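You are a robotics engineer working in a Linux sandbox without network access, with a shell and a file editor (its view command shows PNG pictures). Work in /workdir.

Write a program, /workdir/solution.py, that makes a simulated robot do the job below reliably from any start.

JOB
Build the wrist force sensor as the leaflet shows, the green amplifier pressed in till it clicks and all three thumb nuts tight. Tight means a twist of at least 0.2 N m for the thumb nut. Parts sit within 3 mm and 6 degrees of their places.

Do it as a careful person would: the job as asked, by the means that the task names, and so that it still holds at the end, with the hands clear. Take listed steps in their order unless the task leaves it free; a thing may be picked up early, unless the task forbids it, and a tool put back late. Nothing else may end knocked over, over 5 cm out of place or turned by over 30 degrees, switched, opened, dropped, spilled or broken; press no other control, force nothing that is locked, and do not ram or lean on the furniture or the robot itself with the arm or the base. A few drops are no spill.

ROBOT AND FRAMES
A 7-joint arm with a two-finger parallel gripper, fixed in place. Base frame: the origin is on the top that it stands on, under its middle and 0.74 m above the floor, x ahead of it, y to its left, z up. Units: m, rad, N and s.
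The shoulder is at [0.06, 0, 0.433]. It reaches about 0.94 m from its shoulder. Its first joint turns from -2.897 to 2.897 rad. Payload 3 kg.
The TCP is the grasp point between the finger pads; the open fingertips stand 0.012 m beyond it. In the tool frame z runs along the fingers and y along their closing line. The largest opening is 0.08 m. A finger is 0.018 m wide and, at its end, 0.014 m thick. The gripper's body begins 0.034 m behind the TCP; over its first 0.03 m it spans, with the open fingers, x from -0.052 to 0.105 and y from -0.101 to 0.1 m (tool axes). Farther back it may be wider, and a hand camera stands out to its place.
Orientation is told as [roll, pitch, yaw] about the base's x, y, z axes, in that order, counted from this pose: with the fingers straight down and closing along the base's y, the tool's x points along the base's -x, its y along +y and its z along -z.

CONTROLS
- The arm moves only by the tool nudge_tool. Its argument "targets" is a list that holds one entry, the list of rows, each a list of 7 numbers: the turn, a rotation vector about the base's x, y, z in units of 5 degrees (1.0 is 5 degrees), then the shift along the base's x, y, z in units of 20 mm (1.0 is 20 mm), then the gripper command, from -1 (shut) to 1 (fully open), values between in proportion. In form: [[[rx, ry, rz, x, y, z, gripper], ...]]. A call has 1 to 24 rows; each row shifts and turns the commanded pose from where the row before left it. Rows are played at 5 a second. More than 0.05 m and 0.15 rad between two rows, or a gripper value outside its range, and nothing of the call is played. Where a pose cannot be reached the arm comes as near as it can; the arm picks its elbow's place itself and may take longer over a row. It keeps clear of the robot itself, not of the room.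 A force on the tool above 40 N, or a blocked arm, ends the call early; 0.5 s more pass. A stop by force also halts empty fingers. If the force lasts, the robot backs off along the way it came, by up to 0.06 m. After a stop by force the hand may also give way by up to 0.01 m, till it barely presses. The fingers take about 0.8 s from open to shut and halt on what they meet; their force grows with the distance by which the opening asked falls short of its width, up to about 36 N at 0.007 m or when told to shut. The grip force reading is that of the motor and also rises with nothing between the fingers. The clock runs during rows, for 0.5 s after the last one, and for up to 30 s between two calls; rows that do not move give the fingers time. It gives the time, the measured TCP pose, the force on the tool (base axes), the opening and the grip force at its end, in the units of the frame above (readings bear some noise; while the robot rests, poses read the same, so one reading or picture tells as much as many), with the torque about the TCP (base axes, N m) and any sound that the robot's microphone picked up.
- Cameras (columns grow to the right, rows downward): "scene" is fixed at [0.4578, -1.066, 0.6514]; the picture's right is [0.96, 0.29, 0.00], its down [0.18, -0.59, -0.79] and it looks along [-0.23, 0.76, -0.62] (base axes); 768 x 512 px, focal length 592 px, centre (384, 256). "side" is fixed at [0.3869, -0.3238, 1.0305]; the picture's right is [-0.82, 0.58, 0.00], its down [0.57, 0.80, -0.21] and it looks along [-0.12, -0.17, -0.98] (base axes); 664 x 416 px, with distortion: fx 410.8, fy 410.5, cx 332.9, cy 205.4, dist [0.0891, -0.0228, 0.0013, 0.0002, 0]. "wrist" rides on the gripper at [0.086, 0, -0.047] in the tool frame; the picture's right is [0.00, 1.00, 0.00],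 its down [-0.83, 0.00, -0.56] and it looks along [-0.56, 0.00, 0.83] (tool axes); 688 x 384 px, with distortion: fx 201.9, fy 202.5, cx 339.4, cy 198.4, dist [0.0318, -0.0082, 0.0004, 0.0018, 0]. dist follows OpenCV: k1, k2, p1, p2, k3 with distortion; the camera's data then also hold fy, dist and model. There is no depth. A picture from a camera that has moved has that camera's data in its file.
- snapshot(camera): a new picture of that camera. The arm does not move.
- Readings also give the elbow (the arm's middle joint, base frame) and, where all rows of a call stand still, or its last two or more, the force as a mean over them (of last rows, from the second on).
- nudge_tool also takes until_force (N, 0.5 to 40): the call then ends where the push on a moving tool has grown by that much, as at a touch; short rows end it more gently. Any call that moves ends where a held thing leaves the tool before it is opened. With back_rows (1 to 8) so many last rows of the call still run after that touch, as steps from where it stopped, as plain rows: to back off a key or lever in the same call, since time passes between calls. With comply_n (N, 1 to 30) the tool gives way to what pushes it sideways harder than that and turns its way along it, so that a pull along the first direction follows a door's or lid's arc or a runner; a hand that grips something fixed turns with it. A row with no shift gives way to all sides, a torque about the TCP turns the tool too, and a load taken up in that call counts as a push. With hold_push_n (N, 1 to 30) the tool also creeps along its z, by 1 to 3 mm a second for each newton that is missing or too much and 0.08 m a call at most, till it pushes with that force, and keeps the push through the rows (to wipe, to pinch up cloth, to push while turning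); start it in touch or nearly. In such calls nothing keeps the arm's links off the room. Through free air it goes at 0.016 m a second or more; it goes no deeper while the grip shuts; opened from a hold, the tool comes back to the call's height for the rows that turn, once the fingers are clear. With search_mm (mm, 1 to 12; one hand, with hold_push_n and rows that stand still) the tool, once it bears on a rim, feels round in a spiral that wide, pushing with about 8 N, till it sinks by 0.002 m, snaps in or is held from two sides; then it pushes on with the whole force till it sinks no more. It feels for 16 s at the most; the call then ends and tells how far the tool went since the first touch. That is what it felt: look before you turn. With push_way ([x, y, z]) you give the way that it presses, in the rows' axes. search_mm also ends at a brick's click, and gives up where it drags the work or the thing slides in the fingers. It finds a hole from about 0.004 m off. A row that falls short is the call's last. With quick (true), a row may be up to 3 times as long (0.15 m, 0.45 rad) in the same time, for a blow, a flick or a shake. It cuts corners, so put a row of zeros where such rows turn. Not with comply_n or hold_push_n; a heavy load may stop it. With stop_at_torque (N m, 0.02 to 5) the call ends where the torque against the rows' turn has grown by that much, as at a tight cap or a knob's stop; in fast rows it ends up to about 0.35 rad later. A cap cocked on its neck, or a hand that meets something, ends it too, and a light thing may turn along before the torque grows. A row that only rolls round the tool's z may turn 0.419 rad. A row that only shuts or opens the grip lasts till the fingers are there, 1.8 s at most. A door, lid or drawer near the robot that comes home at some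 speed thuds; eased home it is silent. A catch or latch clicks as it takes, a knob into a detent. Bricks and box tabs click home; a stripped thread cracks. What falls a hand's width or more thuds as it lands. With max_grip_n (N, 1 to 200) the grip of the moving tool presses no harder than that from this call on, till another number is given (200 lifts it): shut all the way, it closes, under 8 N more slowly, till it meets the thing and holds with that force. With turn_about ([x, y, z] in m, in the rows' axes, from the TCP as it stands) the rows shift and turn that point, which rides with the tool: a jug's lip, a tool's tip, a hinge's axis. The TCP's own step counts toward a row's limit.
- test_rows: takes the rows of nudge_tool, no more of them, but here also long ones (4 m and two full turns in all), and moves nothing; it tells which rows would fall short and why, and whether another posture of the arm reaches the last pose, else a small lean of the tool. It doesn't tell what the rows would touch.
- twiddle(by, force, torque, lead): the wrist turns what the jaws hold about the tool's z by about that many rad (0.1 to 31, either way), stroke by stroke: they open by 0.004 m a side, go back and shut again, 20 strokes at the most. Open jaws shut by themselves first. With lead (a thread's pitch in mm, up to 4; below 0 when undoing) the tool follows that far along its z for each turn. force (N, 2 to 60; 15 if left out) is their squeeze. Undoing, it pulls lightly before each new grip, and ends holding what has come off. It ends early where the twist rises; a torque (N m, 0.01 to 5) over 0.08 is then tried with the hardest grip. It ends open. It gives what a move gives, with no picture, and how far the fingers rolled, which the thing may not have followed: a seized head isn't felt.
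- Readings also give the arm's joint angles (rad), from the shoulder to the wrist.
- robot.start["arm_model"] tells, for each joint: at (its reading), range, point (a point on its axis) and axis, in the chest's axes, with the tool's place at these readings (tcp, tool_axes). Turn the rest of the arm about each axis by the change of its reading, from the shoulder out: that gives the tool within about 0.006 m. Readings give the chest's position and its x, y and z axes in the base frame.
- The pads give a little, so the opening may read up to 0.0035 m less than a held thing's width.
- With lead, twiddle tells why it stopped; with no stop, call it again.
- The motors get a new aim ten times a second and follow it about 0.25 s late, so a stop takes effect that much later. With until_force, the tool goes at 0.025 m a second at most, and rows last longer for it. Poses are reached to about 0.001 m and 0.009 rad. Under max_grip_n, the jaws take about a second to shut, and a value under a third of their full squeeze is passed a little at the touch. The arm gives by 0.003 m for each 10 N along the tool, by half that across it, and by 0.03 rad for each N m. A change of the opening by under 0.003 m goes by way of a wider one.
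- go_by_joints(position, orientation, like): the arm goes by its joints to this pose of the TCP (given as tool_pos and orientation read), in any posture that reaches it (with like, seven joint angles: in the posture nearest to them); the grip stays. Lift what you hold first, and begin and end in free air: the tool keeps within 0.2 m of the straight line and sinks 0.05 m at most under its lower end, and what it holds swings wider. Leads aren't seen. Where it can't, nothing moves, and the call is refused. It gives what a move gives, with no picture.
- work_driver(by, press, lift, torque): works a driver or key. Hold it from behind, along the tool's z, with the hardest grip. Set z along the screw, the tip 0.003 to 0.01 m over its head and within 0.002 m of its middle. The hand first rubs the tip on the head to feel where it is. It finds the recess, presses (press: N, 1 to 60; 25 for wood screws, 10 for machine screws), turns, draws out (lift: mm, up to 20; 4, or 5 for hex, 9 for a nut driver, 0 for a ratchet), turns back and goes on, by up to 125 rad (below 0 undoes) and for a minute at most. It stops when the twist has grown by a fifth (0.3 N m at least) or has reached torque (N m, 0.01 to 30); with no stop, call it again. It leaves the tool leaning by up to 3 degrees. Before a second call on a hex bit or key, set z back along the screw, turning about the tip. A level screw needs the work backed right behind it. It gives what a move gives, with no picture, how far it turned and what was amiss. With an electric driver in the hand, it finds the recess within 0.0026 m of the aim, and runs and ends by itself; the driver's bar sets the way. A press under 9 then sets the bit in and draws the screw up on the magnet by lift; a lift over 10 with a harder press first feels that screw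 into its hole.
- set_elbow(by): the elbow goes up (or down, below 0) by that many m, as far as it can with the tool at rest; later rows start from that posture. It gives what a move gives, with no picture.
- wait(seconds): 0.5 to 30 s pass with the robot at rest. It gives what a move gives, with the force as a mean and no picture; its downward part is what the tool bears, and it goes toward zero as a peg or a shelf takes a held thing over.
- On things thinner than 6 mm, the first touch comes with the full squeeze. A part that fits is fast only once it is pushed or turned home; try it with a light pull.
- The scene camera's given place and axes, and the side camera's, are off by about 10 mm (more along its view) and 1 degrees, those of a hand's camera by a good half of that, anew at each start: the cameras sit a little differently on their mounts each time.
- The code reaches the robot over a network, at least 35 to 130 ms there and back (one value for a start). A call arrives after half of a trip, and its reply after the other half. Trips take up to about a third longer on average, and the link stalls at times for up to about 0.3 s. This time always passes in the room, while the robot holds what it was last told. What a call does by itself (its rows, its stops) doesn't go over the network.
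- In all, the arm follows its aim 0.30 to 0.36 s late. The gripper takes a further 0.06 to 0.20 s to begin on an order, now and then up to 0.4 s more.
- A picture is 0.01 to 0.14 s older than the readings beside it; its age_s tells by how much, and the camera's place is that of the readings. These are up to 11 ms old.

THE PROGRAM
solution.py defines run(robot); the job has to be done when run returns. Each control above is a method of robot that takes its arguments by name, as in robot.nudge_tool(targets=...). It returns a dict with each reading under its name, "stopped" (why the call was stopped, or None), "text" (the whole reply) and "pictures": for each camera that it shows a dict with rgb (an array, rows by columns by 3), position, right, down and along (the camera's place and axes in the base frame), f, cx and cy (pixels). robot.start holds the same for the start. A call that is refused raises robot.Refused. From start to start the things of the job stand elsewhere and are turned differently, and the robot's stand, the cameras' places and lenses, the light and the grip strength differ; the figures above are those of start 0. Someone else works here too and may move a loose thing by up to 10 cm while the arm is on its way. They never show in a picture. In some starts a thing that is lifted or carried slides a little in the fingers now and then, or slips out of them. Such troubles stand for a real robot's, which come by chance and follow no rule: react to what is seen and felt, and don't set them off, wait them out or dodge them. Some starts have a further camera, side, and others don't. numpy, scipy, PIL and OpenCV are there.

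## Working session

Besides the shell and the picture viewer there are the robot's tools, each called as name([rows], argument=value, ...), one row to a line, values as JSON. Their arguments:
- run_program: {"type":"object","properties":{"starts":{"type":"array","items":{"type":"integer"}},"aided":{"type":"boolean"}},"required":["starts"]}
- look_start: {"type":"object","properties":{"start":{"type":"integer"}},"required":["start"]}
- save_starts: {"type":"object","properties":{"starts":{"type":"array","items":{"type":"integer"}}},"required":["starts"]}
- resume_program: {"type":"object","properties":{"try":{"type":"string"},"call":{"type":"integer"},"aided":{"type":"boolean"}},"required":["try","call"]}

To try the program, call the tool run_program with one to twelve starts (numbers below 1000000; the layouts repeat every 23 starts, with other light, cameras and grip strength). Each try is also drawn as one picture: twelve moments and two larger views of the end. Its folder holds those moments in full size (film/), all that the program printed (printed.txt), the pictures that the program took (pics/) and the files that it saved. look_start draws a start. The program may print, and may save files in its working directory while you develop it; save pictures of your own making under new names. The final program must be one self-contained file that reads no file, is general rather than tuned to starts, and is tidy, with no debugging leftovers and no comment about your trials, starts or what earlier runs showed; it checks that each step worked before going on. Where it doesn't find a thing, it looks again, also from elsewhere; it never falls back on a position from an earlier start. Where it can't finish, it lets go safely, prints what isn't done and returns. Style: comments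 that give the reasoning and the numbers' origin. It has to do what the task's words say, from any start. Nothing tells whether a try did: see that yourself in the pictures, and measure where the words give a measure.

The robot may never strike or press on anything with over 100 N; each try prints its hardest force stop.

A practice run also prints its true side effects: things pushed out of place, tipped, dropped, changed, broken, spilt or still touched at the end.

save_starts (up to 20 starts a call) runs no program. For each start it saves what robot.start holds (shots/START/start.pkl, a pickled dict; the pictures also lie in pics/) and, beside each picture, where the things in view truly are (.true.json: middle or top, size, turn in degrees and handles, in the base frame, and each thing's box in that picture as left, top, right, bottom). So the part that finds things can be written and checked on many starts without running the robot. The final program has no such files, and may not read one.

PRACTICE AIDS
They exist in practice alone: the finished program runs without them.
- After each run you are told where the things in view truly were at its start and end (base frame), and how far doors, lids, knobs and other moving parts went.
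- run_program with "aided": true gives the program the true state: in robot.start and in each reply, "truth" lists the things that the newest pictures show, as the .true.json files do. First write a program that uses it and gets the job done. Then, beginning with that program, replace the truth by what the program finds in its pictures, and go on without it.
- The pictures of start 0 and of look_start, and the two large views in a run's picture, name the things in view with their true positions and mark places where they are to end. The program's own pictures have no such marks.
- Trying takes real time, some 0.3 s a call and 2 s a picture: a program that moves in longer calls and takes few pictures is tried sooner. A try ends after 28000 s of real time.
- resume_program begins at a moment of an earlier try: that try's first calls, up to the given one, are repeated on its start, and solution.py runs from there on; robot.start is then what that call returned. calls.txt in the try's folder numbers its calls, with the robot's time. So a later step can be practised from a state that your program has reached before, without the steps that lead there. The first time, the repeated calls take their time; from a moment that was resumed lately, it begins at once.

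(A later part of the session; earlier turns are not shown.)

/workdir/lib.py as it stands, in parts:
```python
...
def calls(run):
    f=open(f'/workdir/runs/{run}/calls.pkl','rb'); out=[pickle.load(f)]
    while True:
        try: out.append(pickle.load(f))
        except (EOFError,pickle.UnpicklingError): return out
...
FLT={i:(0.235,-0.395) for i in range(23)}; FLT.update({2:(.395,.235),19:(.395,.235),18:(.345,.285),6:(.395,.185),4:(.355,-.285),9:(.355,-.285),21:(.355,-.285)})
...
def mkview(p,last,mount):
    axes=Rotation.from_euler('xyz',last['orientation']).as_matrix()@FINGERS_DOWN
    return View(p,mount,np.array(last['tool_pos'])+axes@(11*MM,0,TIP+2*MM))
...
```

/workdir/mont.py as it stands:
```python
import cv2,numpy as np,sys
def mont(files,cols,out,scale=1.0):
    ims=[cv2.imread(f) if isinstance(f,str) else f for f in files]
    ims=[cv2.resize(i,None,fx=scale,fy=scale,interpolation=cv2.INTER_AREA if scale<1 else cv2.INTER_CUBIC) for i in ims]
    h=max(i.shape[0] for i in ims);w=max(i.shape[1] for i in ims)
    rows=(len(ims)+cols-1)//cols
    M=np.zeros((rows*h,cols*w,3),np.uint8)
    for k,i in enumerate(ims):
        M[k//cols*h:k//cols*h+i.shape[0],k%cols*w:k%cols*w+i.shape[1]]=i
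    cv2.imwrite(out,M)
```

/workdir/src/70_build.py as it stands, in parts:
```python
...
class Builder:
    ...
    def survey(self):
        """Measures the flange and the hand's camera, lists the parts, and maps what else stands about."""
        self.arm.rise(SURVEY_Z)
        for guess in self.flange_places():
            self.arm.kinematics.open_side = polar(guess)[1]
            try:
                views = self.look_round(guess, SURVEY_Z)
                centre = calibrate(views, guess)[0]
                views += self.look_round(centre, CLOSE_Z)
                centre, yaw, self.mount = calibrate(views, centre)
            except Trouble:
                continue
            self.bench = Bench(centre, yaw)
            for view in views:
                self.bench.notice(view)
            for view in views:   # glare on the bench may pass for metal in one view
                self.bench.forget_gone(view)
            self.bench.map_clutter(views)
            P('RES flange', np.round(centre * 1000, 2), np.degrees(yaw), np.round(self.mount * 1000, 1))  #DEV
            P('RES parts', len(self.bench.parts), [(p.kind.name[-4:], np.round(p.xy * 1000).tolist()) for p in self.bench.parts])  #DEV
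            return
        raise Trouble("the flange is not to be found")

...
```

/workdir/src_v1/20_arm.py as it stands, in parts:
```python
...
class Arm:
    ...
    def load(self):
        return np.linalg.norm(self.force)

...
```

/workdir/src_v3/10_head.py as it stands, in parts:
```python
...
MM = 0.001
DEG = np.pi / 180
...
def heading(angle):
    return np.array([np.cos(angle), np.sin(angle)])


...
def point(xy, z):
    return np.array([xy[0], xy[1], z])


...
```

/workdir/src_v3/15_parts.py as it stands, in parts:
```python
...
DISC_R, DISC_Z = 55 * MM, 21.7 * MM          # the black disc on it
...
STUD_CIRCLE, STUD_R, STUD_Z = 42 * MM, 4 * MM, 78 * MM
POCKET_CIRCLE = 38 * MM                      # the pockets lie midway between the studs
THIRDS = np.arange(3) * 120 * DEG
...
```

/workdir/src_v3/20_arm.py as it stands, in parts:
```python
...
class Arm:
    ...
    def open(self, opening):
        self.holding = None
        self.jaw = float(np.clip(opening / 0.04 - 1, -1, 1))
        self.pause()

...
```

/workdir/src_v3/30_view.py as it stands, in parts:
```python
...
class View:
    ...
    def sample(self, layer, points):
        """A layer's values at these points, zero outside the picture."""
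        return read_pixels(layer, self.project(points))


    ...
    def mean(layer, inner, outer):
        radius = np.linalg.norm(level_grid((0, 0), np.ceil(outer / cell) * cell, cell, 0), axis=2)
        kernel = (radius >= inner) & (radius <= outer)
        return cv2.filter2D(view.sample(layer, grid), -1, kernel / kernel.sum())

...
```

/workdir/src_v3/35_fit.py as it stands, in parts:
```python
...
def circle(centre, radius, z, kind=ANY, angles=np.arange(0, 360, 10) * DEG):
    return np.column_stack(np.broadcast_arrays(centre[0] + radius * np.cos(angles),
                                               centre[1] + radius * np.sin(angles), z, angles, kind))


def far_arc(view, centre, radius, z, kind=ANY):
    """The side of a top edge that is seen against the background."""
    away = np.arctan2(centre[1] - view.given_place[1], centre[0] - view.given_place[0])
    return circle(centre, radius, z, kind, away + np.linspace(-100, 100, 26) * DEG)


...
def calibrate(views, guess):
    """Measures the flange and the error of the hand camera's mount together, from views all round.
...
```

View /workdir/v_amp66.png

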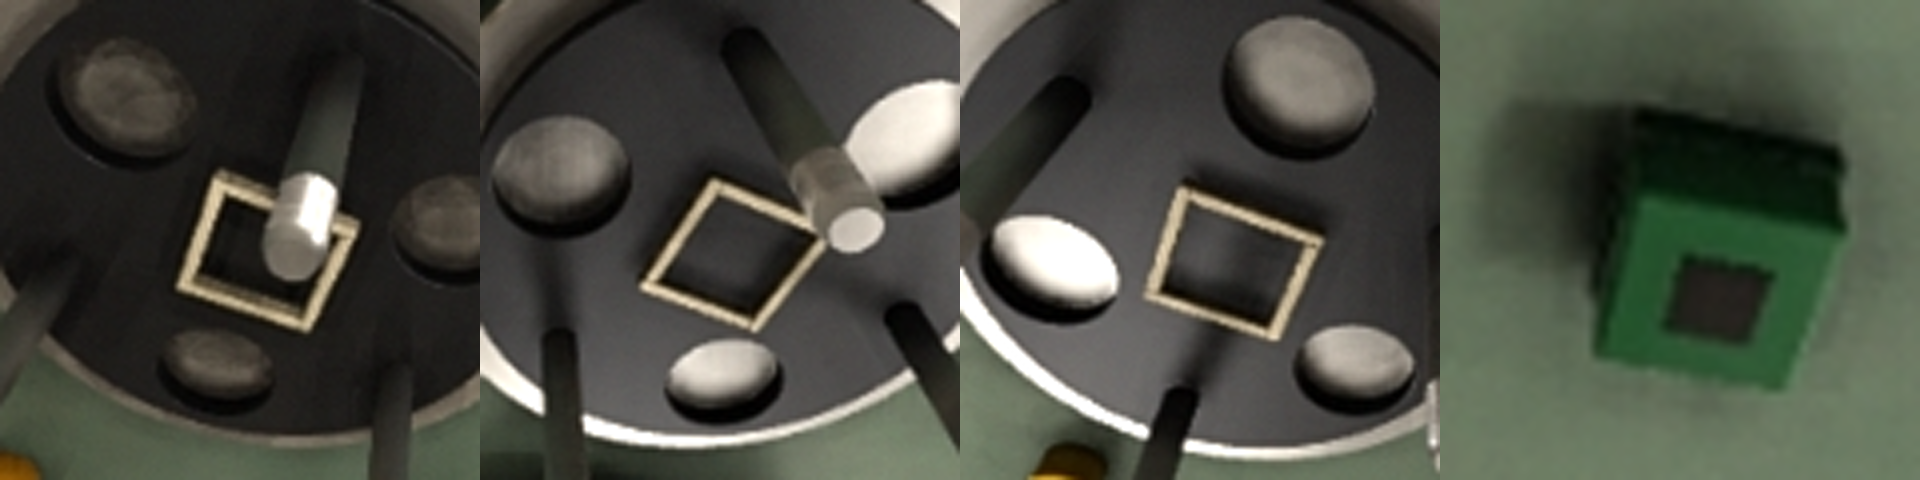

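```bash
cd /workdir && sed -n 60,100p src/30_view.py; cat src/35_fit.py; grep -h "RES flange" runs/0{16,17,18,20,25}*/out.txt | awk '{print $0}' | sed 's/RES flange//' | cut -c1-40 | tr '\n' ';'
```

```text
def read_pixels(layer, pixels):
    grid = pixels.reshape(-1, pixels.shape[-2], 2).astype(np.float32)
    values = cv2.remap(layer.astype(np.float32, copy=False), grid, None, cv2.INTER_LINEAR)
    return values.reshape(pixels.shape[:-1] + layer.shape[2:])


def level_grid(centre, half, cell, z):
    steps = np.arange(-half, half + cell / 2, cell)
    x, y = np.meshgrid(steps + centre[0], steps + centre[1])
    return np.dstack([x, y, np.full_like(x, z)])


def flange_guesses(view, centre=SHOULDER, half=0.76):
    """The likeliest places of the flange: a dark, colourless disc with a pale middle on the bench."""
    cell = 4 * MM
    grid = level_grid(centre, half, cell, DISC_Z)

    def mean(layer, inner, outer):
        radius = np.linalg.norm(level_grid((0, 0), np.ceil(outer / cell) * cell, cell, 0), axis=2)
        kernel = (radius >= inner) & (radius <= outer)
        return cv2.filter2D(view.sample(layer, grid), -1, kernel / kernel.sum())

    grey = (view.green < -0.07) & (abs(view.warm) < 0.35)
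    pale_middle = mean(view.bright, 0.009, 0.016) - mean(view.bright, 0.02, 0.028)
    dark = mean(view.bright, 0.078, 0.1) - mean(view.bright, 0.02, 0.05)
    score = (np.minimum(mean(grey, 0, 0.06), mean(view.bench, 0.078, 0.1))
             + 0.5 * pale_middle.clip(-0.5, 0.5) + 0.5 * dark.clip(-0.5, 0.3))
    guesses = []
    while len(guesses) < 3 and score.max() > 0.55:
        best = grid.reshape(-1, 3)[score.argmax()]
        guesses.append((float(score.max()), best[:2]))
        score[np.linalg.norm(grid - best, axis=2) < 0.09] = 0
    return guesses


# An outline is a table of points on level edges: x, y, z, the outward direction, and the kind of edge.
ANY, BRIGHT_OUTSIDE, DARK_OUTSIDE, LINE = 0, 1, -1, 2


def circle(centre, radius, z, kind=ANY, angles=np.arange(0, 360, 10) * DEG):
    return np.column_stack(np.broadcast_arrays(centre[0] + radius * np.cos(angles),
                                               centre[1] + radius * np.sin(angles), z, angles, kind))


def far_arc(view, centre, radius, z, kind=ANY):
    """The side of a top edge that is seen against the background."""
    away = np.arctan2(centre[1] - view.given_place[1], centre[0] - view.given_place[0])
    return circle(centre, radius, z, kind, away + np.linspace(-100, 100, 26) * DEG)


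def square(centre, half, z, yaw, kind=ANY):
    sides = np.repeat(yaw + np.arange(4) * 90 * DEG, 7)
    along = np.tile(np.linspace(-0.7, 0.7, 7), 4) * half
    outline = circle(centre, half, z, kind, sides)
    outline[:, :2] += (along * heading(sides + 90 * DEG)).T
    return outline


def flange_outline(view, centre, yaw):
    return np.concatenate([square(centre, SOCKET_HALF, SOCKET_Z, yaw, LINE),
                           far_arc(view, centre, DISC_R, DISC_Z, BRIGHT_OUTSIDE), far_arc(view, centre, RIM_R, RIM_Z)])


def find_edges(view, outline, reach):
    """Looks reach pixels to either side of each point. Gives the edge's pixels, normals, and which count."""
    pixels = view.project(outline[:, :3])
    along = view.project(outline[:, :3] + np.c_[heading(outline[:, 3] + 90 * DEG).T, 0 * outline[:, 3]] * 1e-4)
    along = (along - pixels) / np.maximum(np.linalg.norm(along - pixels, axis=1), 1e-9)[:, None]
    normals = along[:, ::-1] * (-1, 1)
    steps = np.arange(-reach - 2, reach + 2.1, 0.5)
    lines = pixels[:, None] + steps[:, None] * normals[:, None]
    profile = np.mean([read_pixels(view.even, lines + k * along[:, None]) for k in (-1, 0, 1)], axis=0)
    rise = profile[:, 5:-1] - profile[:, 1:-5]
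    ridge = (2 * profile[:, 3:-3] - profile[:, :-6] - profile[:, 6:]).mean(2)
    kind = outline[:, 4:]
    score = np.select([kind == ANY, kind == LINE], [np.sqrt((rise ** 2).mean(2)), ridge], kind * rise.mean(2))
    best = score.argmax(1).clip(1, score.shape[1] - 2)
    before, peak, after = (score[np.arange(len(best)), best + k] for k in (-1, 0, 1))
    offset = steps[3:-3][best] + 0.25 * (before - after) / np.minimum(before - 2 * peak + after, -1e-6)
    good = (peak > 5) & (peak >= np.maximum(before, after)) & view.inside(pixels)   # the grain is about 2
    return pixels + offset[:, None] * normals, normals, good


def fit(views, shape, guess, spread, reaches):
    """Fits shape(values, view), an outline, to the edges in the views, searching ever more narrowly.

    spread is how far each value may be off its guess. Gives the values, and the share of the
    outline that lies on an edge.
    """
    values, spread = np.array(guess, float), np.array(spread, float)
    for reach in reaches:
        edges = [find_edges(view, shape(values, view), reach) for view in views]

        def misses(trial):
            outlines = (shape(trial, view)[:, :3] for view in views)
            return np.concatenate([((view.project(outline) - pixels) * normals).sum(1)[good]
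                                   for view, outline, (pixels, normals, good) in zip(views, outlines, edges)]
                                  + [0.2 * (trial - guess) / spread])

        values = least_squares(misses, values, loss="cauchy", f_scale=reach / 6, x_scale=spread, max_nfev=10).x
    on_edge = (abs(misses(values)[:-len(values)]) < 0.8).sum()
    return values, on_edge / max(1, sum(view.inside(edge[0]).sum() for view, edge in zip(views, edges)))


def calibrate(views, guess):
    """Measures the flange and the error of the hand camera's mount together, from views all round.

    Gives the flange's centre, the direction of the stud that the socket faces, and the mount.
    """
    spots = [flange_guesses(view, guess, 0.14) for view in views]
    sights = [(view, view.project(point(spot[0][1], DISC_Z))) for view, spot in zip(views, spots) if spot]
    if len(sights) < 3:
        raise Trouble("the flange is not to be seen")
    spread = np.r_[[6 * MM] * 3, [DEG] * 3, 0.1, 0.1]   # the mount's error as the robot's data give it

    def rough(values):
        for view in views:
            view.set_mount(values[:6])
        return np.concatenate([view.project(point(values[6:], DISC_Z)) - pixel for view, pixel in sights]
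                              + [2 * values[:6] / spread[:6]])

    start = least_squares(rough, np.r_[np.zeros(6), guess], loss="cauchy", f_scale=3, x_scale=spread).x
    centre = start[6:]

    def paleness(yaw):
        """The socket's frame repeats every 90 degrees and the pockets every 120: one yaw suits both."""
        pockets = [circle(centre + POCKET_CIRCLE * heading(yaw + turn + 60 * DEG), 7 * MM, DISC_Z - 3 * MM)
                   for turn in THIRDS]
        return sum(view.sample(view.bright, outline[:, :3]).mean() for view in views
                   for outline in (square(centre, SOCKET_HALF, SOCKET_Z, yaw), np.concatenate(pockets)))

    def shape(values, view):
        view.set_mount(values[:6])
        return flange_outline(view, values[6:8], values[8])

    yaw = max(np.arange(0, 360, 3) * DEG, key=paleness)
    values, share = fit(views, shape, np.r_[start, yaw], np.r_[spread, 1], (5, 3, 2, 2))
    if share < 0.5:
        raise Trouble("the flange is not to be seen")
    return values[6:8], values[8], values[:6]
 [ 234.71 -394.7 ] 0.12627677875442553 [; [ 235.85 -395.13] 0.0693955738227708 [ ; [ 235.5  -394.49] 0.053389101529168995 ; [ 234.81 -395.01] -0.026542003479813496; [395.06 234.94] 89.78984800205242 [ 2.1; [ 235.27 -394.41] 0.05793987851280616 [; [ 354.53 -285.21] 270.13510096209865 [ ; [ 344.81 -290.7 ] 271.0278308555455 [ 2; [ 355.31 -284.46] 269.85375645595343 [ ; [344.62 284.92] 90.05313796003557 [  3.; [395.81 235.09] 90.42379232360175 [ 2. ; [ 354.66 -285.35] 270.26360399720835 [ ; [ 185.61 -394.45] 0.25060325091171043 [; [ 234.84 -395.04] 0.271274731523524 [-8; [ 235.03 -394.88] -0.10151356899134495 ; [344.63 284.94] 89.95519184409554 [  3.; [395.1  234.89] 90.00740047387931 [ 1.9; [ 354.73 -285.29] 270.2559240348348 [ 5; [ 185.46 -394.49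] -0.033844574203946785; [ 234.21 -394.87] 0.06729401564253816 [; [ 234.66 -395.08] -0.10609366858131515 ; [ 234.97 -395.43] 0.08182586275438239 [; [ 235.09 -394.95] 0.4303888545811507 [ ; [ 235.7  -395.22] -0.07051792566030582 ; [ 235.61 -395.11] 0.09817022531755452 [; [ 234.2  -395.02] 0.1441023742107412 [ ; [ 235.31 -394.04] 270.03896502339074 [-;
```

```bash
cd /workdir && cat > t36.py <<'E'
from lib import *
import os
P=lambda *a:None
def first8(run):
    f=open(f'/workdir/runs/{run}/calls.pkl','rb'); pickle.load(f); out=[]; last=None
    while len(out)<8:
        c=pickle.load(f)
        if c[0]=='snapshot': out.append((c[2]['pictures'][c[1]['camera']],last))
        elif isinstance(c[2],dict) and 'tool_pos' in c[2]: last=c[2]
    return out
def feats(views,centre,yaw):
    pockets=np.concatenate([circle(centre+POCKET_CIRCLE*heading(yaw+t+60*DEG),7*MM,DISC_Z-3*MM) for t in THIRDS])
    old=np.mean([v.sample(v.bright,pockets[:,:3]).mean() for v in views])
    # median per pocket
    med=np.mean([np.median(v.sample(v.bright,circle(centre+POCKET_CIRCLE*heading(yaw+t+60*DEG),7*MM,DISC_Z-3*MM)[:,:3])) for v in views for t in THIRDS])
    def sh(values,view): return np.concatenate([far_arc(view,centre+POCKET_CIRCLE*heading(yaw+t+60*DEG),13.5*MM,DISC_Z) for t in THIRDS])
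    tops=np.mean([v.sample(v.bright,circle(centre+STUD_CIRCLE*heading(yaw+t),2*MM,STUD_Z)[:,:3]).mean() for v in views for t in THIRDS])
    shaft=np.mean([v.sample(v.green,np.array([point(centre+STUD_CIRCLE*heading(yaw+t),z) for z in np.linspace(0.04,0.078,10)])).clip(-0.1,0).mean() for v in views for t in THIRDS])
    return old,med,tops,shaft
if __name__=='__main__':
  for run in sorted(os.listdir('runs')):
    if run[:3] not in('016','017','018','020','025'): continue
    try: S=first8(run)
    except Exception as e: continue
    i=int(run.split('start')[1])%23
    g=np.array(FLT[i] if i!=22 else (0.185,-0.395))
    views=[mkview(p,l,np.zeros(6)) for p,l in S]
    try: c,yaw,m=calibrate(views,g)
    except Trouble: print(run,'fail'); continue
    F=np.array([feats(views,c,yaw+k*90*DEG) for k in range(4)])
    print(run,round(yaw/DEG),*[(F[:,j]-F[:,j].max()).round(2).tolist() for j in range(3)],(F[:,3]*10).round(2).tolist())
E
python t36.py
```

```text
016_start10 fail
016_start12 fail
016_start3 fail
016_start4 fail
016_start5 fail
016_start8 fail
016_start9 fail
017_start0 0 [0.0, -0.7599999904632568, -0.9300000071525574, -0.7400000095367432] [0.0, -0.7599999904632568, -0.9200000166893005, -0.75] [0.0, -0.6100000143051147, -0.5799999833106995, -0.6499999761581421] [-0.9399999976158142, -0.7200000286102295, -0.7400000095367432, -0.7300000190734863]
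017_start1 0 [0.0, -0.75, -0.949999988079071, -0.800000011920929] [0.0, -0.75, -0.9399999976158142, -0.7799999713897705] [0.0, -0.6499999761581421, -0.6299999952316284, -0.6700000166893005] [-0.949999988079071, -0.7300000190734863, -0.7400000095367432, -0.75]
017_start13 0 [0.0, -0.6899999976158142, -0.8799999952316284, -0.6800000071525574] [0.0, -0.699999988079071, -0.8600000143051147, -0.6800000071525574] [0.0, -0.8100000023841858, -0.6899999976158142, -0.800000011920929] [-0.9700000286102295, -0.7300000190734863, -0.7200000286102295, -0.699999988079071]
017_start14 360 [0.0, -0.7599999904632568, -0.9300000071525574, -0.75] [0.0, -0.7599999904632568, -0.9100000262260437, -0.7300000190734863] [0.0, -0.8500000238418579, -0.8100000023841858, -0.75] [-0.9599999785423279, -0.7400000095367432, -0.7300000190734863, -0.7099999785423279]
017_start19 90 [0.0, -0.7799999713897705, -0.9800000190734863, -0.7699999809265137] [0.0, -0.7900000214576721, -0.9599999785423279, -0.7599999904632568] [0.0, -0.6000000238418579, -0.6000000238418579, -0.550000011920929] [-0.9700000286102295, -0.7200000286102295, -0.7099999785423279, -0.75]
017_start3 0 [0.0, -0.800000011920929, -1.0199999809265137, -0.8500000238418579] [0.0, -0.7799999713897705, -0.9800000190734863, -0.8199999928474426] [0.0, -0.6499999761581421, -0.6600000262260437, -0.6000000238418579] [-0.949999988079071, -0.7300000190734863, -0.7400000095367432, -0.7699999809265137]
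017_start4 270 [0.0, -0.699999988079071, -0.8500000238418579, -0.6700000166893005] [0.0, -0.6899999976158142, -0.8399999737739563, -0.6600000262260437] [0.0, -0.8399999737739563, -0.5799999833106995, -0.7799999713897705] [-0.949999988079071, -0.75, -0.7300000190734863, -0.7200000286102295]
017_start9 270 [0.0, -0.6899999976158142, -0.8999999761581421, -0.7099999785423279] [0.0, -0.7200000286102295, -0.8799999952316284, -0.7200000286102295] [0.0, -0.4300000071525574, -0.5199999809265137, -0.5699999928474426] [-0.9599999785423279, -0.699999988079071, -0.7400000095367432, -0.7099999785423279]
018_start18 90 [0.0, -0.7599999904632568, -0.9100000262260437, -0.7400000095367432] [0.0, -0.75, -0.9100000262260437, -0.7300000190734863] [0.0, -0.800000011920929, -0.6499999761581421, -0.75] [-0.9599999785423279, -0.75, -0.7300000190734863, -0.7400000095367432]
018_start2 90 [0.0, -0.800000011920929, -0.9800000190734863, -0.7799999713897705] [0.0, -0.8100000023841858, -0.9599999785423279, -0.7799999713897705] [0.0, -0.6100000143051147, -0.6600000262260437, -0.6000000238418579] [-0.9399999976158142, -0.7400000095367432, -0.7300000190734863, -0.7300000190734863]
018_start21 270 [0.0, -0.7400000095367432, -0.8999999761581421, -0.7200000286102295] [0.0, -0.7300000190734863, -0.8999999761581421, -0.7099999785423279] [0.0, -0.8299999833106995, -0.7099999785423279, -0.699999988079071] [-0.9599999785423279, -0.75, -0.7300000190734863, -0.7300000190734863]
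018_start22 0 [0.0, -0.7300000190734863, -0.9399999976158142, -0.7599999904632568] [0.0, -0.7099999785423279, -0.9200000166893005, -0.7599999904632568] [0.0, -0.7900000214576721, -0.6700000166893005, -0.6100000143051147] [-0.9599999785423279, -0.7400000095367432, -0.7400000095367432, -0.7699999809265137]
020_start14 360 [0.0, -0.7699999809265137, -0.9399999976158142, -0.75] [0.0, -0.7599999904632568, -0.9200000166893005, -0.7400000095367432] [0.0, -0.8399999737739563, -0.7900000214576721, -0.7300000190734863] [-0.9700000286102295, -0.75, -0.7300000190734863, -0.7099999785423279]
020_start16 0 [0.0, -0.8100000023841858, -1.0199999809265137, -0.8500000238418579] [0.0, -0.7900000214576721, -0.9900000095367432, -0.8100000023841858] [0.0, -0.550000011920929, -0.6899999976158142, -0.6100000143051147] [-0.9300000071525574, -0.7300000190734863, -0.7300000190734863, -0.75]
020_start18 90 [0.0, -0.7599999904632568, -0.9100000262260437, -0.7400000095367432] [0.0, -0.75, -0.9100000262260437, -0.7300000190734863] [0.0, -0.800000011920929, -0.6499999761581421, -0.75] [-0.9599999785423279, -0.75, -0.7300000190734863, -0.7400000095367432]
020_start19 90 [0.0, -0.7799999713897705, -0.9800000190734863, -0.7799999713897705] [0.0, -0.7900000214576721, -0.9700000286102295, -0.7699999809265137] [0.0, -0.6000000238418579, -0.6000000238418579, -0.5299999713897705] [-0.9700000286102295, -0.7200000286102295, -0.7099999785423279, -0.75]
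020_start21 270 [0.0, -0.7400000095367432, -0.8999999761581421, -0.7300000190734863] [0.0, -0.7300000190734863, -0.8999999761581421, -0.7099999785423279] [0.0, -0.8199999928474426, -0.7099999785423279, -0.6899999976158142] [-0.9599999785423279, -0.75, -0.7300000190734863, -0.7300000190734863]
020_start22 0 [0.0, -0.7300000190734863, -0.9399999976158142, -0.7699999809265137] [0.0, -0.7200000286102295, -0.9300000071525574, -0.7699999809265137] [0.0, -0.7900000214576721, -0.6600000262260437, -0.6200000047683716] [-0.9599999785423279, -0.7400000095367432, -0.7400000095367432, -0.7799999713897705]
025_start46 0 [0.0, -0.7699999809265137, -0.9200000166893005, -0.75] [0.0, -0.7799999713897705, -0.9100000262260437, -0.75] [0.0, -0.6200000047683716, -0.6000000238418579, -0.6200000047683716] [-0.9700000286102295, -0.75, -0.7599999904632568, -0.75]
025_start47 0 [0.0, -0.75, -0.9599999785423279, -0.800000011920929] [0.0, -0.7300000190734863, -0.9300000071525574, -0.7699999809265137] [0.0, -0.7200000286102295, -0.6200000047683716, -0.6600000262260437] [-0.9599999785423279, -0.7300000190734863, -0.7200000286102295, -0.7400000095367432]
025_start49 0 [0.0, -0.7300000190734863, -0.9300000071525574, -0.7599999904632568] [0.0, -0.699999988079071, -0.8999999761581421, -0.7300000190734863] [0.0, -0.8199999928474426, -0.8199999928474426, -0.699999988079071] [-0.949999988079071, -0.7200000286102295, -0.699999988079071, -0.7200000286102295]
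025_start51 1 [0.0, -0.7200000286102295, -0.9100000262260437, -0.7599999904632568] [0.0, -0.6700000166893005, -0.8700000047683716, -0.7300000190734863] [0.0, -0.7200000286102295, -0.7300000190734863, -0.7400000095367432] [-0.9800000190734863, -0.7300000190734863, -0.7400000095367432, -0.7599999904632568]
025_start53 0 [0.0, -0.7599999904632568, -0.9100000262260437, -0.7400000095367432] [0.0, -0.75, -0.8899999856948853, -0.7200000286102295] [0.0, -0.8999999761581421, -0.8500000238418579, -0.75] [-0.9800000190734863, -0.75, -0.7300000190734863, -0.7300000190734863]
025_start56 0 [0.0, -0.6600000262260437, -0.8199999928474426, -0.6899999976158142] [0.0, -0.6299999952316284, -0.8100000023841858, -0.6700000166893005] [0.0, -0.7400000095367432, -0.8500000238418579, -0.75] [-0.9700000286102295, -0.75, -0.7400000095367432, -0.7400000095367432]
025_start61 0 [0.0, -0.7900000214576721, -1.0099999904632568, -0.8299999833106995] [0.0, -0.7799999713897705, -0.9700000286102295, -0.800000011920929] [0.0, -0.6000000238418579, -0.6399999856948853, -0.6000000238418579] [-0.9700000286102295, -0.7699999809265137, -0.7599999904632568, -0.7699999809265137]
025_start66 0 [0.0, -0.8199999928474426, -1.0199999809265137, -0.8500000238418579] [0.0, -0.7900000214576721, -0.9900000095367432, -0.8199999928474426] [0.0, -0.6299999952316284, -0.7099999785423279, -0.6399999856948853] [-0.9599999785423279, -0.7400000095367432, -0.7300000190734863, -0.7599999904632568]
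```

```bash
cd /workdir && ls && wc -l src/*.py && cat mk.sh && cat src/10_head.py src/15_parts.py src/20_arm.py
```

```text
__pycache__
base.py
bench_16.pkl
bench_18.pkl
brief.py
cal.pkl
dev.py
expA.py
expB.py
exph.py
geo.py
inject.py
kin.py
lib.py
mk.sh
mont.py
nud.pkl
pics
prep.py
probe_lib.py
probe_slip.py
res.sh
run_probe.py
runs
shots
show.py
slipstat.py
solution.py
src
src_v1
src_v2
src_v3
start0
t1.py
t10.py
t11.py
t12.py
t13.py
t14.py
t15.py
t16.py
t17.py
t18.py
t19.py
t2.py
t20.py
t21.py
t22.py
t3.py
t30.py
t31.py
t32.py
t33.py
t34.py
t35.py
t36.py
t4.py
t5.py
t6.py
t7.py
t8.py
t9.py
v
v_amp66.png
v_map19.png
x.pkl
   62 src/10_head.py
  142 src/15_parts.py
  292 src/20_arm.py
   94 src/30_view.py
  107 src/35_fit.py
  127 src/40_find.py
  136 src/45_stray.py
  206 src/50_bench.py
  173 src/60_plan.py
  458 src/70_build.py
 1797 total
cd /workdir; cat src/*.py dev.py > solution.py
python - "$1" <<'P'
import pickle,sys
S={i:pickle.load(open(f'/workdir/shots/{i}/start.pkl','rb'))['tool_pos'] for i in range(23)}
open('/workdir/solution.py','a').write(open('/workdir/inject.py').read().replace('__STARTS__',repr(S)).replace('__INJECT__',sys.argv[1] or '{}'))
P
python -m py_compile solution.py
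"""Builds the wrist force sensor in the leaflet's order.

The hand's camera finds the flange and the parts. Each part is measured again from close by, carried
low and round the sensor, and set in by feel; then the step is checked. A part that gets away is
looked for, stood upright on the bench and taken again.
"""
from contextlib import suppress
from copy import copy
from dataclasses import dataclass
from functools import cache, cached_property
from itertools import islice

import cv2
import numpy as np
from scipy.optimize import least_squares
from scipy.spatial.transform import Rotation

MM = 0.001
DEG = np.pi / 180
UP = np.array([0.0, 0.0, 1.0])


class Trouble(Exception):
    """The work cannot go on; the text says what is amiss."""


class Dropped(Exception):
    """The part has left the fingers."""


def wrap(angle, period=2 * np.pi):
    return (angle + period / 2) % period - period / 2


def heading(angle):
    return np.array([np.cos(angle), np.sin(angle)])


def bearing(origin, p):
    return np.arctan2(p[1] - origin[1], p[0] - origin[0])


def apart(a, b):
    """Distance in plan."""
    return float(np.hypot(a[0] - b[0], a[1] - b[1]))


def point(xy, z):
    return np.array([xy[0], xy[1], z])


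def spun(yaw):
    return Rotation.from_euler("z", yaw).as_matrix()


def arc(origin, a, b, step, long_way=False):
    """Places from a to b, about step apart, that go round the origin."""
    first, turn = bearing(origin, a), wrap(bearing(origin, b) - bearing(origin, a))
    turn -= long_way * np.copysign(2 * np.pi, turn)
    radii = apart(a, origin), apart(b, origin)
    count = int(np.ceil(np.hypot(radii[1] - radii[0], max(radii) * turn) / step)) + 1
    return origin + (np.linspace(*radii, count) * heading(first + np.linspace(0, turn, count))).T


# ---------------------------------------------------------------- the kit

# Sizes as measured in close pictures and with the fingers; heights count from the bench.
RIM_R, RIM_Z = 66 * MM, 15.5 * MM            # the flange's metal rim
DISC_R, DISC_Z = 55 * MM, 21.7 * MM          # the black disc on it
SOCKET_HALF, SOCKET_Z = 13 * MM, 26 * MM     # middle line of the cream socket's frame
STUD_CIRCLE, STUD_R, STUD_Z = 42 * MM, 4 * MM, 78 * MM
POCKET_CIRCLE = 38 * MM                      # the pockets lie midway between the studs
THIRDS = np.arange(3) * 120 * DEG
RING_WALL = 58.1 * MM                        # radius of the middle of the ring's wall
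BOSS_Z, PIN_Z = 21 * MM, 25 * MM             # the tops of the plate's boss and of a cell's pin
BORE_R = 4.8 * MM                            # the holes in the plate and the bushes
NUT_HOME = 68 * MM                           # a tight nut's foot, on the bush
PITCH = 1.25                                 # mm, the usual one for the studs' 8 mm


@dataclass(frozen=True)
class Kind:
    name: str
    colour: str
    radius: float    # of the body
    height: float    # of the body, without a pin or boss
    width: float     # where the fingers take it
    grip: float      # height of the fingertips over its foot
    entry: float     # height of its foot where it meets its place in the sensor
    seat: float      # height of its foot when it is set in


# Each grip is as low as it can be with the hand's body, which begins 46 mm behind the fingertips,
# still above the studs when the part is seated. So a cell goes by its pin.
AMPLIFIER = Kind("amplifier", "green", *np.array([12.5, 16, 21, 8.5, 26, 22]) * MM)
CELL = Kind("load cell", "metal", *np.array([12.7, 16, 8, 18, 22, 16]) * MM)
CAP = Kind("load cap", "yellow", *np.array([8.5, 11.5, 18, 3, 41, 34]) * MM)
RING = Kind("housing ring", "blue", *np.array([60.3, 30, 4.3, 20, 22, 16]) * MM)
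PLATE = Kind("tool plate", "metal", *np.array([60.8, 7, 29.4, 10, 78, 46]) * MM)
BUSH = Kind("preload bush", "yellow", *np.array([9.8, 14.7, 20, 4, 78, 53]) * MM)
NUT = Kind("thumb nut", "black", *np.array([12.4, 16, 26, 4, 78, 76]) * MM)
KINDS = (AMPLIFIER, CELL, CAP, RING, PLATE, BUSH, NUT)
LARGE = (RING, PLATE)
STEPS = [(kind, number) for kind in KINDS for number in range(1 if kind in (AMPLIFIER, *LARGE) else 3)]

# Half sections, from the middle of the foot round to the top: radius and height in mm, and whether
# the stretch up to that corner is a marking: the chip, the red band, a hole.
SECTIONS = {
    AMPLIFIER: [(0, 0, 0), (10.5, 0, 0), (10.5, 16, 0), (4.6, 16, 0), (0, 16, 1)],
    CELL: [(0, 0, 0), (12.7, 0, 0), (12.7, 9.5, 0), (12.7, 15, 1), (12, 16, 0), (4, 16, 0), (4, 25, 0), (0, 25, 0)],
    CAP: [(0, 0, 0), (4.3, 0, 1), (8.5, 0, 0), (8.5, 11.5, 0), (0, 11.5, 0)],
    RING: [(56, 0, 0), (60.3, 0, 0), (60.3, 30, 0), (56, 30, 0), (56, 0, 0)],
    PLATE: [(0, 0, 0), (60.8, 0, 0), (60.8, 7, 0), (14.7, 7, 0), (14.7, 21, 0), (0, 21, 0)],
    BUSH: [(0, 0, 0), (4.8, 0, 1), (9.8, 0, 0), (9.8, 14.7, 0), (4.8, 14.7, 0), (0, 14.7, 1)],
    NUT: [(0, 0, 0), (9, 0, 0), (9, 4, 0), (12.6, 4, 0), (12.6, 16, 0), (0, 16, 0)],
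}


def rounds(kind):
    """Points round a part's axis at unit radius, and the outward direction at each."""
    count = 48 if kind in LARGE else 20
    unit = np.c_[heading((np.arange(count) + 0.5) * 2 * np.pi / count).T, np.zeros(count)]
    if kind is AMPLIFIER:   # it is square
        unit = unit / abs(unit).max(1, keepdims=True)
        return unit, np.trunc(unit * 1.01)
    return unit, unit


@cache
def skin(kind):
    """Patches of a part's surface, from the middle of its body: places, normals times area, and markings."""
    unit, outward = rounds(kind)
    places, normals, marks = [], [], []
    for (r0, z0, _), (r1, z1, marked) in zip(SECTIONS[kind], SECTIONS[kind][1:]):
        steps = int(np.ceil(np.hypot(r1 - r0, z1 - z0) / (12 if kind in LARGE else 4)))
        for share in (np.arange(steps) + 0.5) / steps:
            r, z = r0 + share * (r1 - r0), z0 + share * (z1 - z0)
            places.append((r * unit + z * UP) * MM - kind.height / 2 * UP)
            normals.append(((z1 - z0) * outward - (r1 - r0) * UP) * 2 * np.pi * r / len(unit) / steps)
            marks += [marked] * len(unit)
    return np.concatenate(places), np.concatenate(normals), np.array(marks, bool)


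@cache
def rims(kind):
    """Points on a part's round edges, without the hollow ones: places, and the normals of the faces on both sides."""
    unit, outward = rounds(kind)
    section = np.array(SECTIONS[kind] + SECTIONS[kind][1:2] * (kind is RING))[:, :2] * MM
    ways = np.diff(section, axis=0)
    edges = [[r * unit + (z - kind.height / 2) * UP, a[1] * outward - a[0] * UP, b[1] * outward - b[0] * UP]
             for (r, z), a, b in zip(section[1:], ways, ways[1:]) if a[0] * b[1] >= a[1] * b[0]]
    return np.concatenate(edges, axis=1)


@dataclass(eq=False)
class Part:
    """A part and its pose: the middle of its body, and its axes, of which z points to its top."""
    kind: Kind
    middle: np.ndarray
    axes: np.ndarray
    detail: float = 0.0   # how large it showed when last seen, in pixels to the metre

    @property
    def xy(self):
        return self.middle[:2]

    @property
    def yaw(self):
        return bearing((0, 0), self.axes[:, 0])

    @property
    def tilt(self):
        return np.arccos(np.clip(self.axes[2, 2], -1, 1))

    @property
    def foot(self):
        return self.points[:, 2].min()

    @property
    def stands(self):
        """Whether it stands upright on the bench. No part can rest there at a small tilt."""
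        return self.tilt < (5 if self.kind in LARGE else 25) * DEG and self.middle[2] < self.kind.height / 2 + 3 * MM

    @cached_property
    def points(self):
        return self.middle + np.r_[skin(self.kind)[0], rims(self.kind)[0]] @ self.axes.T

    @cached_property
    def tubes(self):
        """Upright tubes that enclose its body, and its pin or boss: place, inner and outer radius, top."""
        beyond = (self.points - self.middle) @ self.axes[:, 2] > self.kind.height / 2 + 0.1 * MM
        tubes = []
        for points in filter(len, (self.points[~beyond], self.points[beyond])):
            xy = points[:, :2].mean(0)
            radius = np.hypot(*(points[:, :2] - xy).T)
            tubes.append((xy, radius.min() * (self.kind is RING), radius.max(), points[:, 2].max()))
        return tubes

    def moved(self, shift, turn):
        return Part(self.kind, shift + turn @ self.middle, turn @ self.axes)


def standing(kind, xy, yaw=0.0, foot=0.0):
    return Part(kind, point(xy, foot + kind.height / 2), spun(yaw))


# ---------------------------------------------------------------- the arm

FINGERS_DOWN = np.diag([-1.0, 1.0, -1.0])   # the tool's axes at orientation zero
SHOULDER = np.array([0.06, 0.0])
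TIP = 12 * MM        # the fingertips stand this far beyond the TCP
TRAVEL_Z = 0.135     # TCP height at which a held part clears the studs and the robot's stand
HOVER_Z = 0.095      # TCP height at which the empty fingers just clear the studs
GATE = 0.35          # from this radius on, every posture reaches and the hand can spin freely


def attitude(yaw, lean=0.0):
    """Tool axes with a level closing line. A lean above zero raises the camera."""
    return Rotation.from_euler("yz", np.transpose([lean, yaw])).as_matrix() @ FINGERS_DOWN


def yaw_and_lean(axes):
    yaw = np.arctan2(-axes[0, 1], axes[1, 1])
    return np.array([yaw, np.arctan2(-axes[:2, 2] @ heading(yaw), -axes[2, 2])])


def polar(p):
    return apart(p, SHOULDER), bearing(SHOULDER, p)


def gate(p, reach=GATE):
    """The nearest place, p itself or outward of it, from which the arm may travel."""
    radius, angle = polar(p)
    return point(SHOULDER + max(radius, reach) * heading(angle), p[2])


def rolled(joints):
    return abs(joints[4]) > 1.5


def over(p, joints):
    """Where the arm arrives for p. With the forearm rolled, it can come straight down anywhere."""
    above = point(p, max(p[2], TRAVEL_Z))
    return above if rolled(joints) else gate(above)


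class Kinematics:
    """The arm's model, used to choose postures that stay off the joints' ends and the walls."""

    def __init__(self, start):
        model = start["arm_model"]
        chest = np.array(start["chest position"])
        self.home = np.array(model["at"])
        self.low, self.high = np.array(model["range"]).T
        self.points = np.array(model["point"]) + chest
        self.axes = np.array(model["axis"]) / np.linalg.norm(model["axis"], axis=1)[:, None]
        self.tcp = np.array(model["tcp"]) + chest
        self.tool = np.array(model["tool_axes"]).T
        self.open_side = polar(self.tcp)[1]   # a direction in which there is room for the elbow

    def forward(self, joints):
        """TCP, tool axes, Jacobian and elbow."""
        turns = Rotation.from_rotvec(self.axes * (joints - self.home)[:, None]).as_matrix()
        rot, shift = np.eye(3), np.zeros(3)
        axes, points = [], []
        for turn, axis, p in zip(turns, self.axes, self.points):
            axes.append(rot @ axis)
            points.append(rot @ p + shift)
            shift = shift + rot @ (p - turn @ p)
            rot = rot @ turn
        tcp = rot @ self.tcp + shift
        return tcp, rot @ self.tool, np.r_[np.cross(axes, tcp - points).T, np.transpose(axes)], points[3]

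    def solve(self, p, axes, seed, pull=(1, 0.2, 2, 0.2, 3, 0.2, 0.2)):
        """Joints near seed for this pose, or None. The pull tells how closely each one keeps to its seed."""
        weight = np.array([1, 1, 1, 0.2, 0.2, 0.2])
        pull = np.diag(pull) * 2e-6
        joints = np.clip(seed, self.low, self.high)
        for _ in range(40):
            at, now, jacobian, _ = self.forward(joints)
            error = weight * np.r_[p - at, Rotation.from_matrix(axes @ now.T).as_rotvec()]
            jacobian = jacobian * weight[:, None]
            step = np.linalg.solve(jacobian.T @ jacobian + pull + (0.02 * error @ error + 1e-7) * np.eye(7),
                                   jacobian.T @ error + pull @ (seed - joints))
            joints = np.clip(joints + step / max(1, np.abs(step).max() / 0.2), self.low, self.high)
            if np.abs(step).max() < 1e-3:
                break
        return joints if np.linalg.norm(error) < 2 * MM else None

    def safe(self, joints):
        """Whether the joints are off their ends, and the elbow is over the hand or towards the open side.

        The bench may stand against a wall, 0.07 m beyond the robot's stand, and the elbow is 0.2 m thick.
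        """
        tcp, _, _, elbow = self.forward(joints)
        angles = np.linspace(polar(tcp)[1], self.open_side, 5)
        aside = abs((elbow[:2] - SHOULDER) @ heading(angles + 90 * DEG)).min()
        return aside < 0.1 and min((joints - self.low).min(), (self.high - joints).min()) > 0.08

    def seed(self, p, axes):
        """Roughly the plain posture: elbow up, and the wrist on the shoulder's side of the hand."""
        angle, middle = polar(p)[1], (self.low[6] + self.high[6]) / 2
        return np.array([angle, 0.4, 0, 2.5, 0, 0.2, middle + wrap(angle - yaw_and_lean(axes)[0] - middle)])

    def chain(self, poses, joints):
        """The joints after nudges through these poses, or None. A nudge turns the joints as little as it can."""
        for p, axes in poses:
            joints = self.solve(p, axes, joints, pull=np.zeros(7))
            if joints is None or not self.safe(joints):
                return None
        return joints

    def posture(self, places, axes):
        """Joints over the first of these places, from which nudges reach them all, or None.

        The plain posture cannot come nearer than about 0.29 m. There the forearm is rolled to put
        the wrist outside, to that side for which the last joint can make up.
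        """
        plain = self.seed(places[0], axes)
        roll = 2.3 * np.sign(plain[6] - (self.low[6] + self.high[6]) / 2)
        for seed in (plain, plain + roll * np.array([0, 0, 0, 0, 1, 0, -1])):
            above = over(places[0], seed)
            joints = self.solve(above, axes, seed)
            if joints is not None and rolled(joints) == rolled(seed):
                if self.chain([(p, axes) for p in (above, *places)], joints) is not None:
                    return joints
        return None

    def unrolled(self, joints, reach=GATE):
        """The plain posture outside this rolled one, with the hand upright and turned much the same."""
        at, axes, *_ = self.forward(joints)
        seed = self.seed(at, axes)
        seed[6] = np.clip(joints[6] + joints[4], self.low[6] + 0.3, self.high[6] - 0.3)
        return self.solve(gate(at, reach), attitude(seed[0] - seed[6]), seed)

    def legs(self, first, last):
        """Postures on the way to the last one, the farthest first, each with the share of the way that it makes.

        A long move in or out by the joints strays from its height, so no leg makes more than 0.18 m of it.
        """
        start, goal = self.forward(first)[0], self.forward(last)[0]
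        (r0, b0), (r1, b1) = polar(start), polar(goal)
        plain = not rolled(first) and not rolled(last)
        for share in np.array([1, 0.5, 0.27, 0.15]) / (1 + plain * int(abs(r1 - r0) / 0.18)):
            seed = first + share * (last - first)
            via = point(SHOULDER + (r0 + share * (r1 - r0)) * heading(b0 + share * (b1 - b0)), goal[2])
            joints = self.solve(via, self.forward(seed)[1], seed) if plain and share < 1 else None
            yield seed if joints is None else joints, share


class Arm:
    """Keeps the commanded pose (aim), as the rows of a nudge count from it."""

    def __init__(self, robot):
        self.robot = robot
        self.kinematics = Kinematics(robot.start)
        self.reading = robot.start
        self.aim, self.aim_axes = self.at, self.axes
        self.jaw = 1.0
        self.holding = None   # the width of what the fingers hold
        self.snapped = False

    @property
    def at(self):
        return np.array(self.reading["tool_pos"])

    @property
    def axes(self):
        return Rotation.from_euler("xyz", self.reading["orientation"]).as_matrix() @ FINGERS_DOWN

    @property
    def joints(self):
        return np.array(self.reading["joint angles"])

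    @property
    def width(self):
        return self.reading["gripper_width"]

    @property
    def force(self):
        return np.array(self.reading.get("mean force", self.reading["ft_force"]))

    def call(self, control, **arguments):
        self.reading = getattr(self.robot, control)(**arguments)
        text = self.reading["text"]
        self.snapped |= any("heard" in line and ("snap" in line or "click" in line) for line in text.splitlines())
        if self.reading["stopped"] or "out of reach" in text or "hold_push_n" in arguments:
            self.aim, self.aim_axes = self.at, self.axes
        if self.holding and ("left the tool" in text or self.width < 0.4 * self.holding):
            self.holding = None
            raise Dropped
        return self.reading

    def follow(self, poses, step=0.025, still=0, **options):
        """Goes straight from pose to pose, step metres a row. Tells whether it got there unhindered."""
        rows, last, last_axes = [], self.aim, self.aim_axes
        for p, axes in poses:
            shift, turn = p - last, Rotation.from_matrix(axes @ last_axes.T).as_rotvec()
            count = int(np.ceil(max(np.linalg.norm(shift) / step, np.linalg.norm(turn) / 0.13) - 0.004))
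            if count:
                rows += [[*(turn / count / (5 * DEG)).tolist(), *(shift / count / 0.02).tolist(), self.jaw]] * count
                last, last_axes = p, axes
        rows += [[0.0] * 6 + [self.jaw]] * still
        for first in range(0, len(rows), 24):
            reply = self.call("nudge_tool", targets=[rows[first:first + 24]], **options)
            if reply["stopped"] or "out of reach" in reply["text"]:
                return False
        self.aim, self.aim_axes = last, last_axes
        return True

    def move(self, p, axes=None, **options):
        start, start_axes = self.aim, self.aim_axes
        if self.follow([(p, start_axes if axes is None else axes)], **options):
            return True
        if axes is None and "on the row's line" in self.reading["text"]:   # a touch leaves the aim on that line
            way = (p - start) / np.linalg.norm(p - start)
            self.aim, self.aim_axes = start + way * ((self.at - start) @ way), start_axes
        return False

    def shift(self, by, **options):
        return self.move(self.aim + by, **options)

    def rise(self, z):
        return self.move(point(self.aim, max(self.aim[2], z)))

    def settle(self, p):
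        """The joints stick, and leave the tool up to 1 mm off its aim: aim off until it is there."""
        for _ in range(4):
            if apart(p, self.at) < 0.45 * MM or np.linalg.norm(self.force) > 4:
                break
            self.shift(0.6 * point(p - self.at, 0).clip(-2 * MM, 2 * MM), still=1)

    def roll(self, angle, step, **options):
        """Turns the hand about its own z, step radians a row. Tells whether it got there unhindered."""
        count = int(np.ceil(abs(angle) / step))
        turn = self.aim_axes[:, 2] * angle
        self.aim_axes = Rotation.from_rotvec(turn).as_matrix() @ self.aim_axes
        row = [*(turn / count / (5 * DEG)).tolist(), 0.0, 0.0, 0.0, self.jaw]
        return not self.call("nudge_tool", targets=[[row] * count], **options)["stopped"]

    def pause(self, rows=2, **options):
        return self.call("nudge_tool", targets=[[[0.0] * 6 + [self.jaw]] * rows], **options)

    def open(self, opening):
        self.holding = None
        self.jaw = float(np.clip(opening / 0.04 - 1, -1, 1))
        self.pause()

    def grip(self, force):
        self.jaw = -1.0
        self.pause(max_grip_n=force)

    def go(self, joints):
        """One move by the joints. Tells whether the robot has agreed to it."""
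        p, axes, *_ = self.kinematics.forward(joints)
        orientation = Rotation.from_matrix(axes @ FINGERS_DOWN).as_euler("xyz")
        try:
            self.call("go_by_joints", position=p.tolist(), orientation=orientation.tolist(), like=joints.tolist())
        except self.robot.Refused:
            return False
        if not self.reading["stopped"]:
            self.aim, self.aim_axes = p, axes
        return True

    def swing(self, joints):
        """Goes to this posture, keeping its height. Where a long leg is refused, shorter ones may do."""
        for _ in range(12 * (joints is not None)):
            made = next((share for leg, share in self.kinematics.legs(self.joints, joints) if self.go(leg)), None)
            if made is None or self.reading["stopped"]:
                break
            if made == 1:
                return True
        return False

    def unroll(self):
        """Brings the arm into the plain posture. Where that fails, it tries higher up and farther out."""
        for reach in GATE + np.array([0, 0.03, 0.06]):
            if not rolled(self.joints) or self.swing(self.kinematics.unrolled(self.joints, reach)):
                return True
            self.rise(TRAVEL_Z)
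        return False

    def withdraw(self, z):
        """Rises to z, and goes out to the gate in the plain posture. A rolled one cannot rise far."""
        return self.rise(TRAVEL_Z) and self.unroll() and self.move(gate(point(self.aim, max(z, self.aim[2]))))

    def travel(self, p, axes, joints, z=TRAVEL_Z):
        """Goes round the robot's foot, no lower than z, to a pose in free air by the posture chosen for it."""
        plain = self.kinematics.unrolled(joints) if rolled(joints) else joints
        if plain is None:
            return False
        place, turn, *_ = self.kinematics.forward(plain)
        z = max(z, place[2], self.aim[2])
        stages = [self.kinematics.solve(point(place, z), turn, plain)] if z > place[2] + 10 * MM else []
        stages += [plain, joints] if rolled(joints) else [plain]
        return self.withdraw(z) and all(map(self.swing, stages)) and self.move(p, axes)
```

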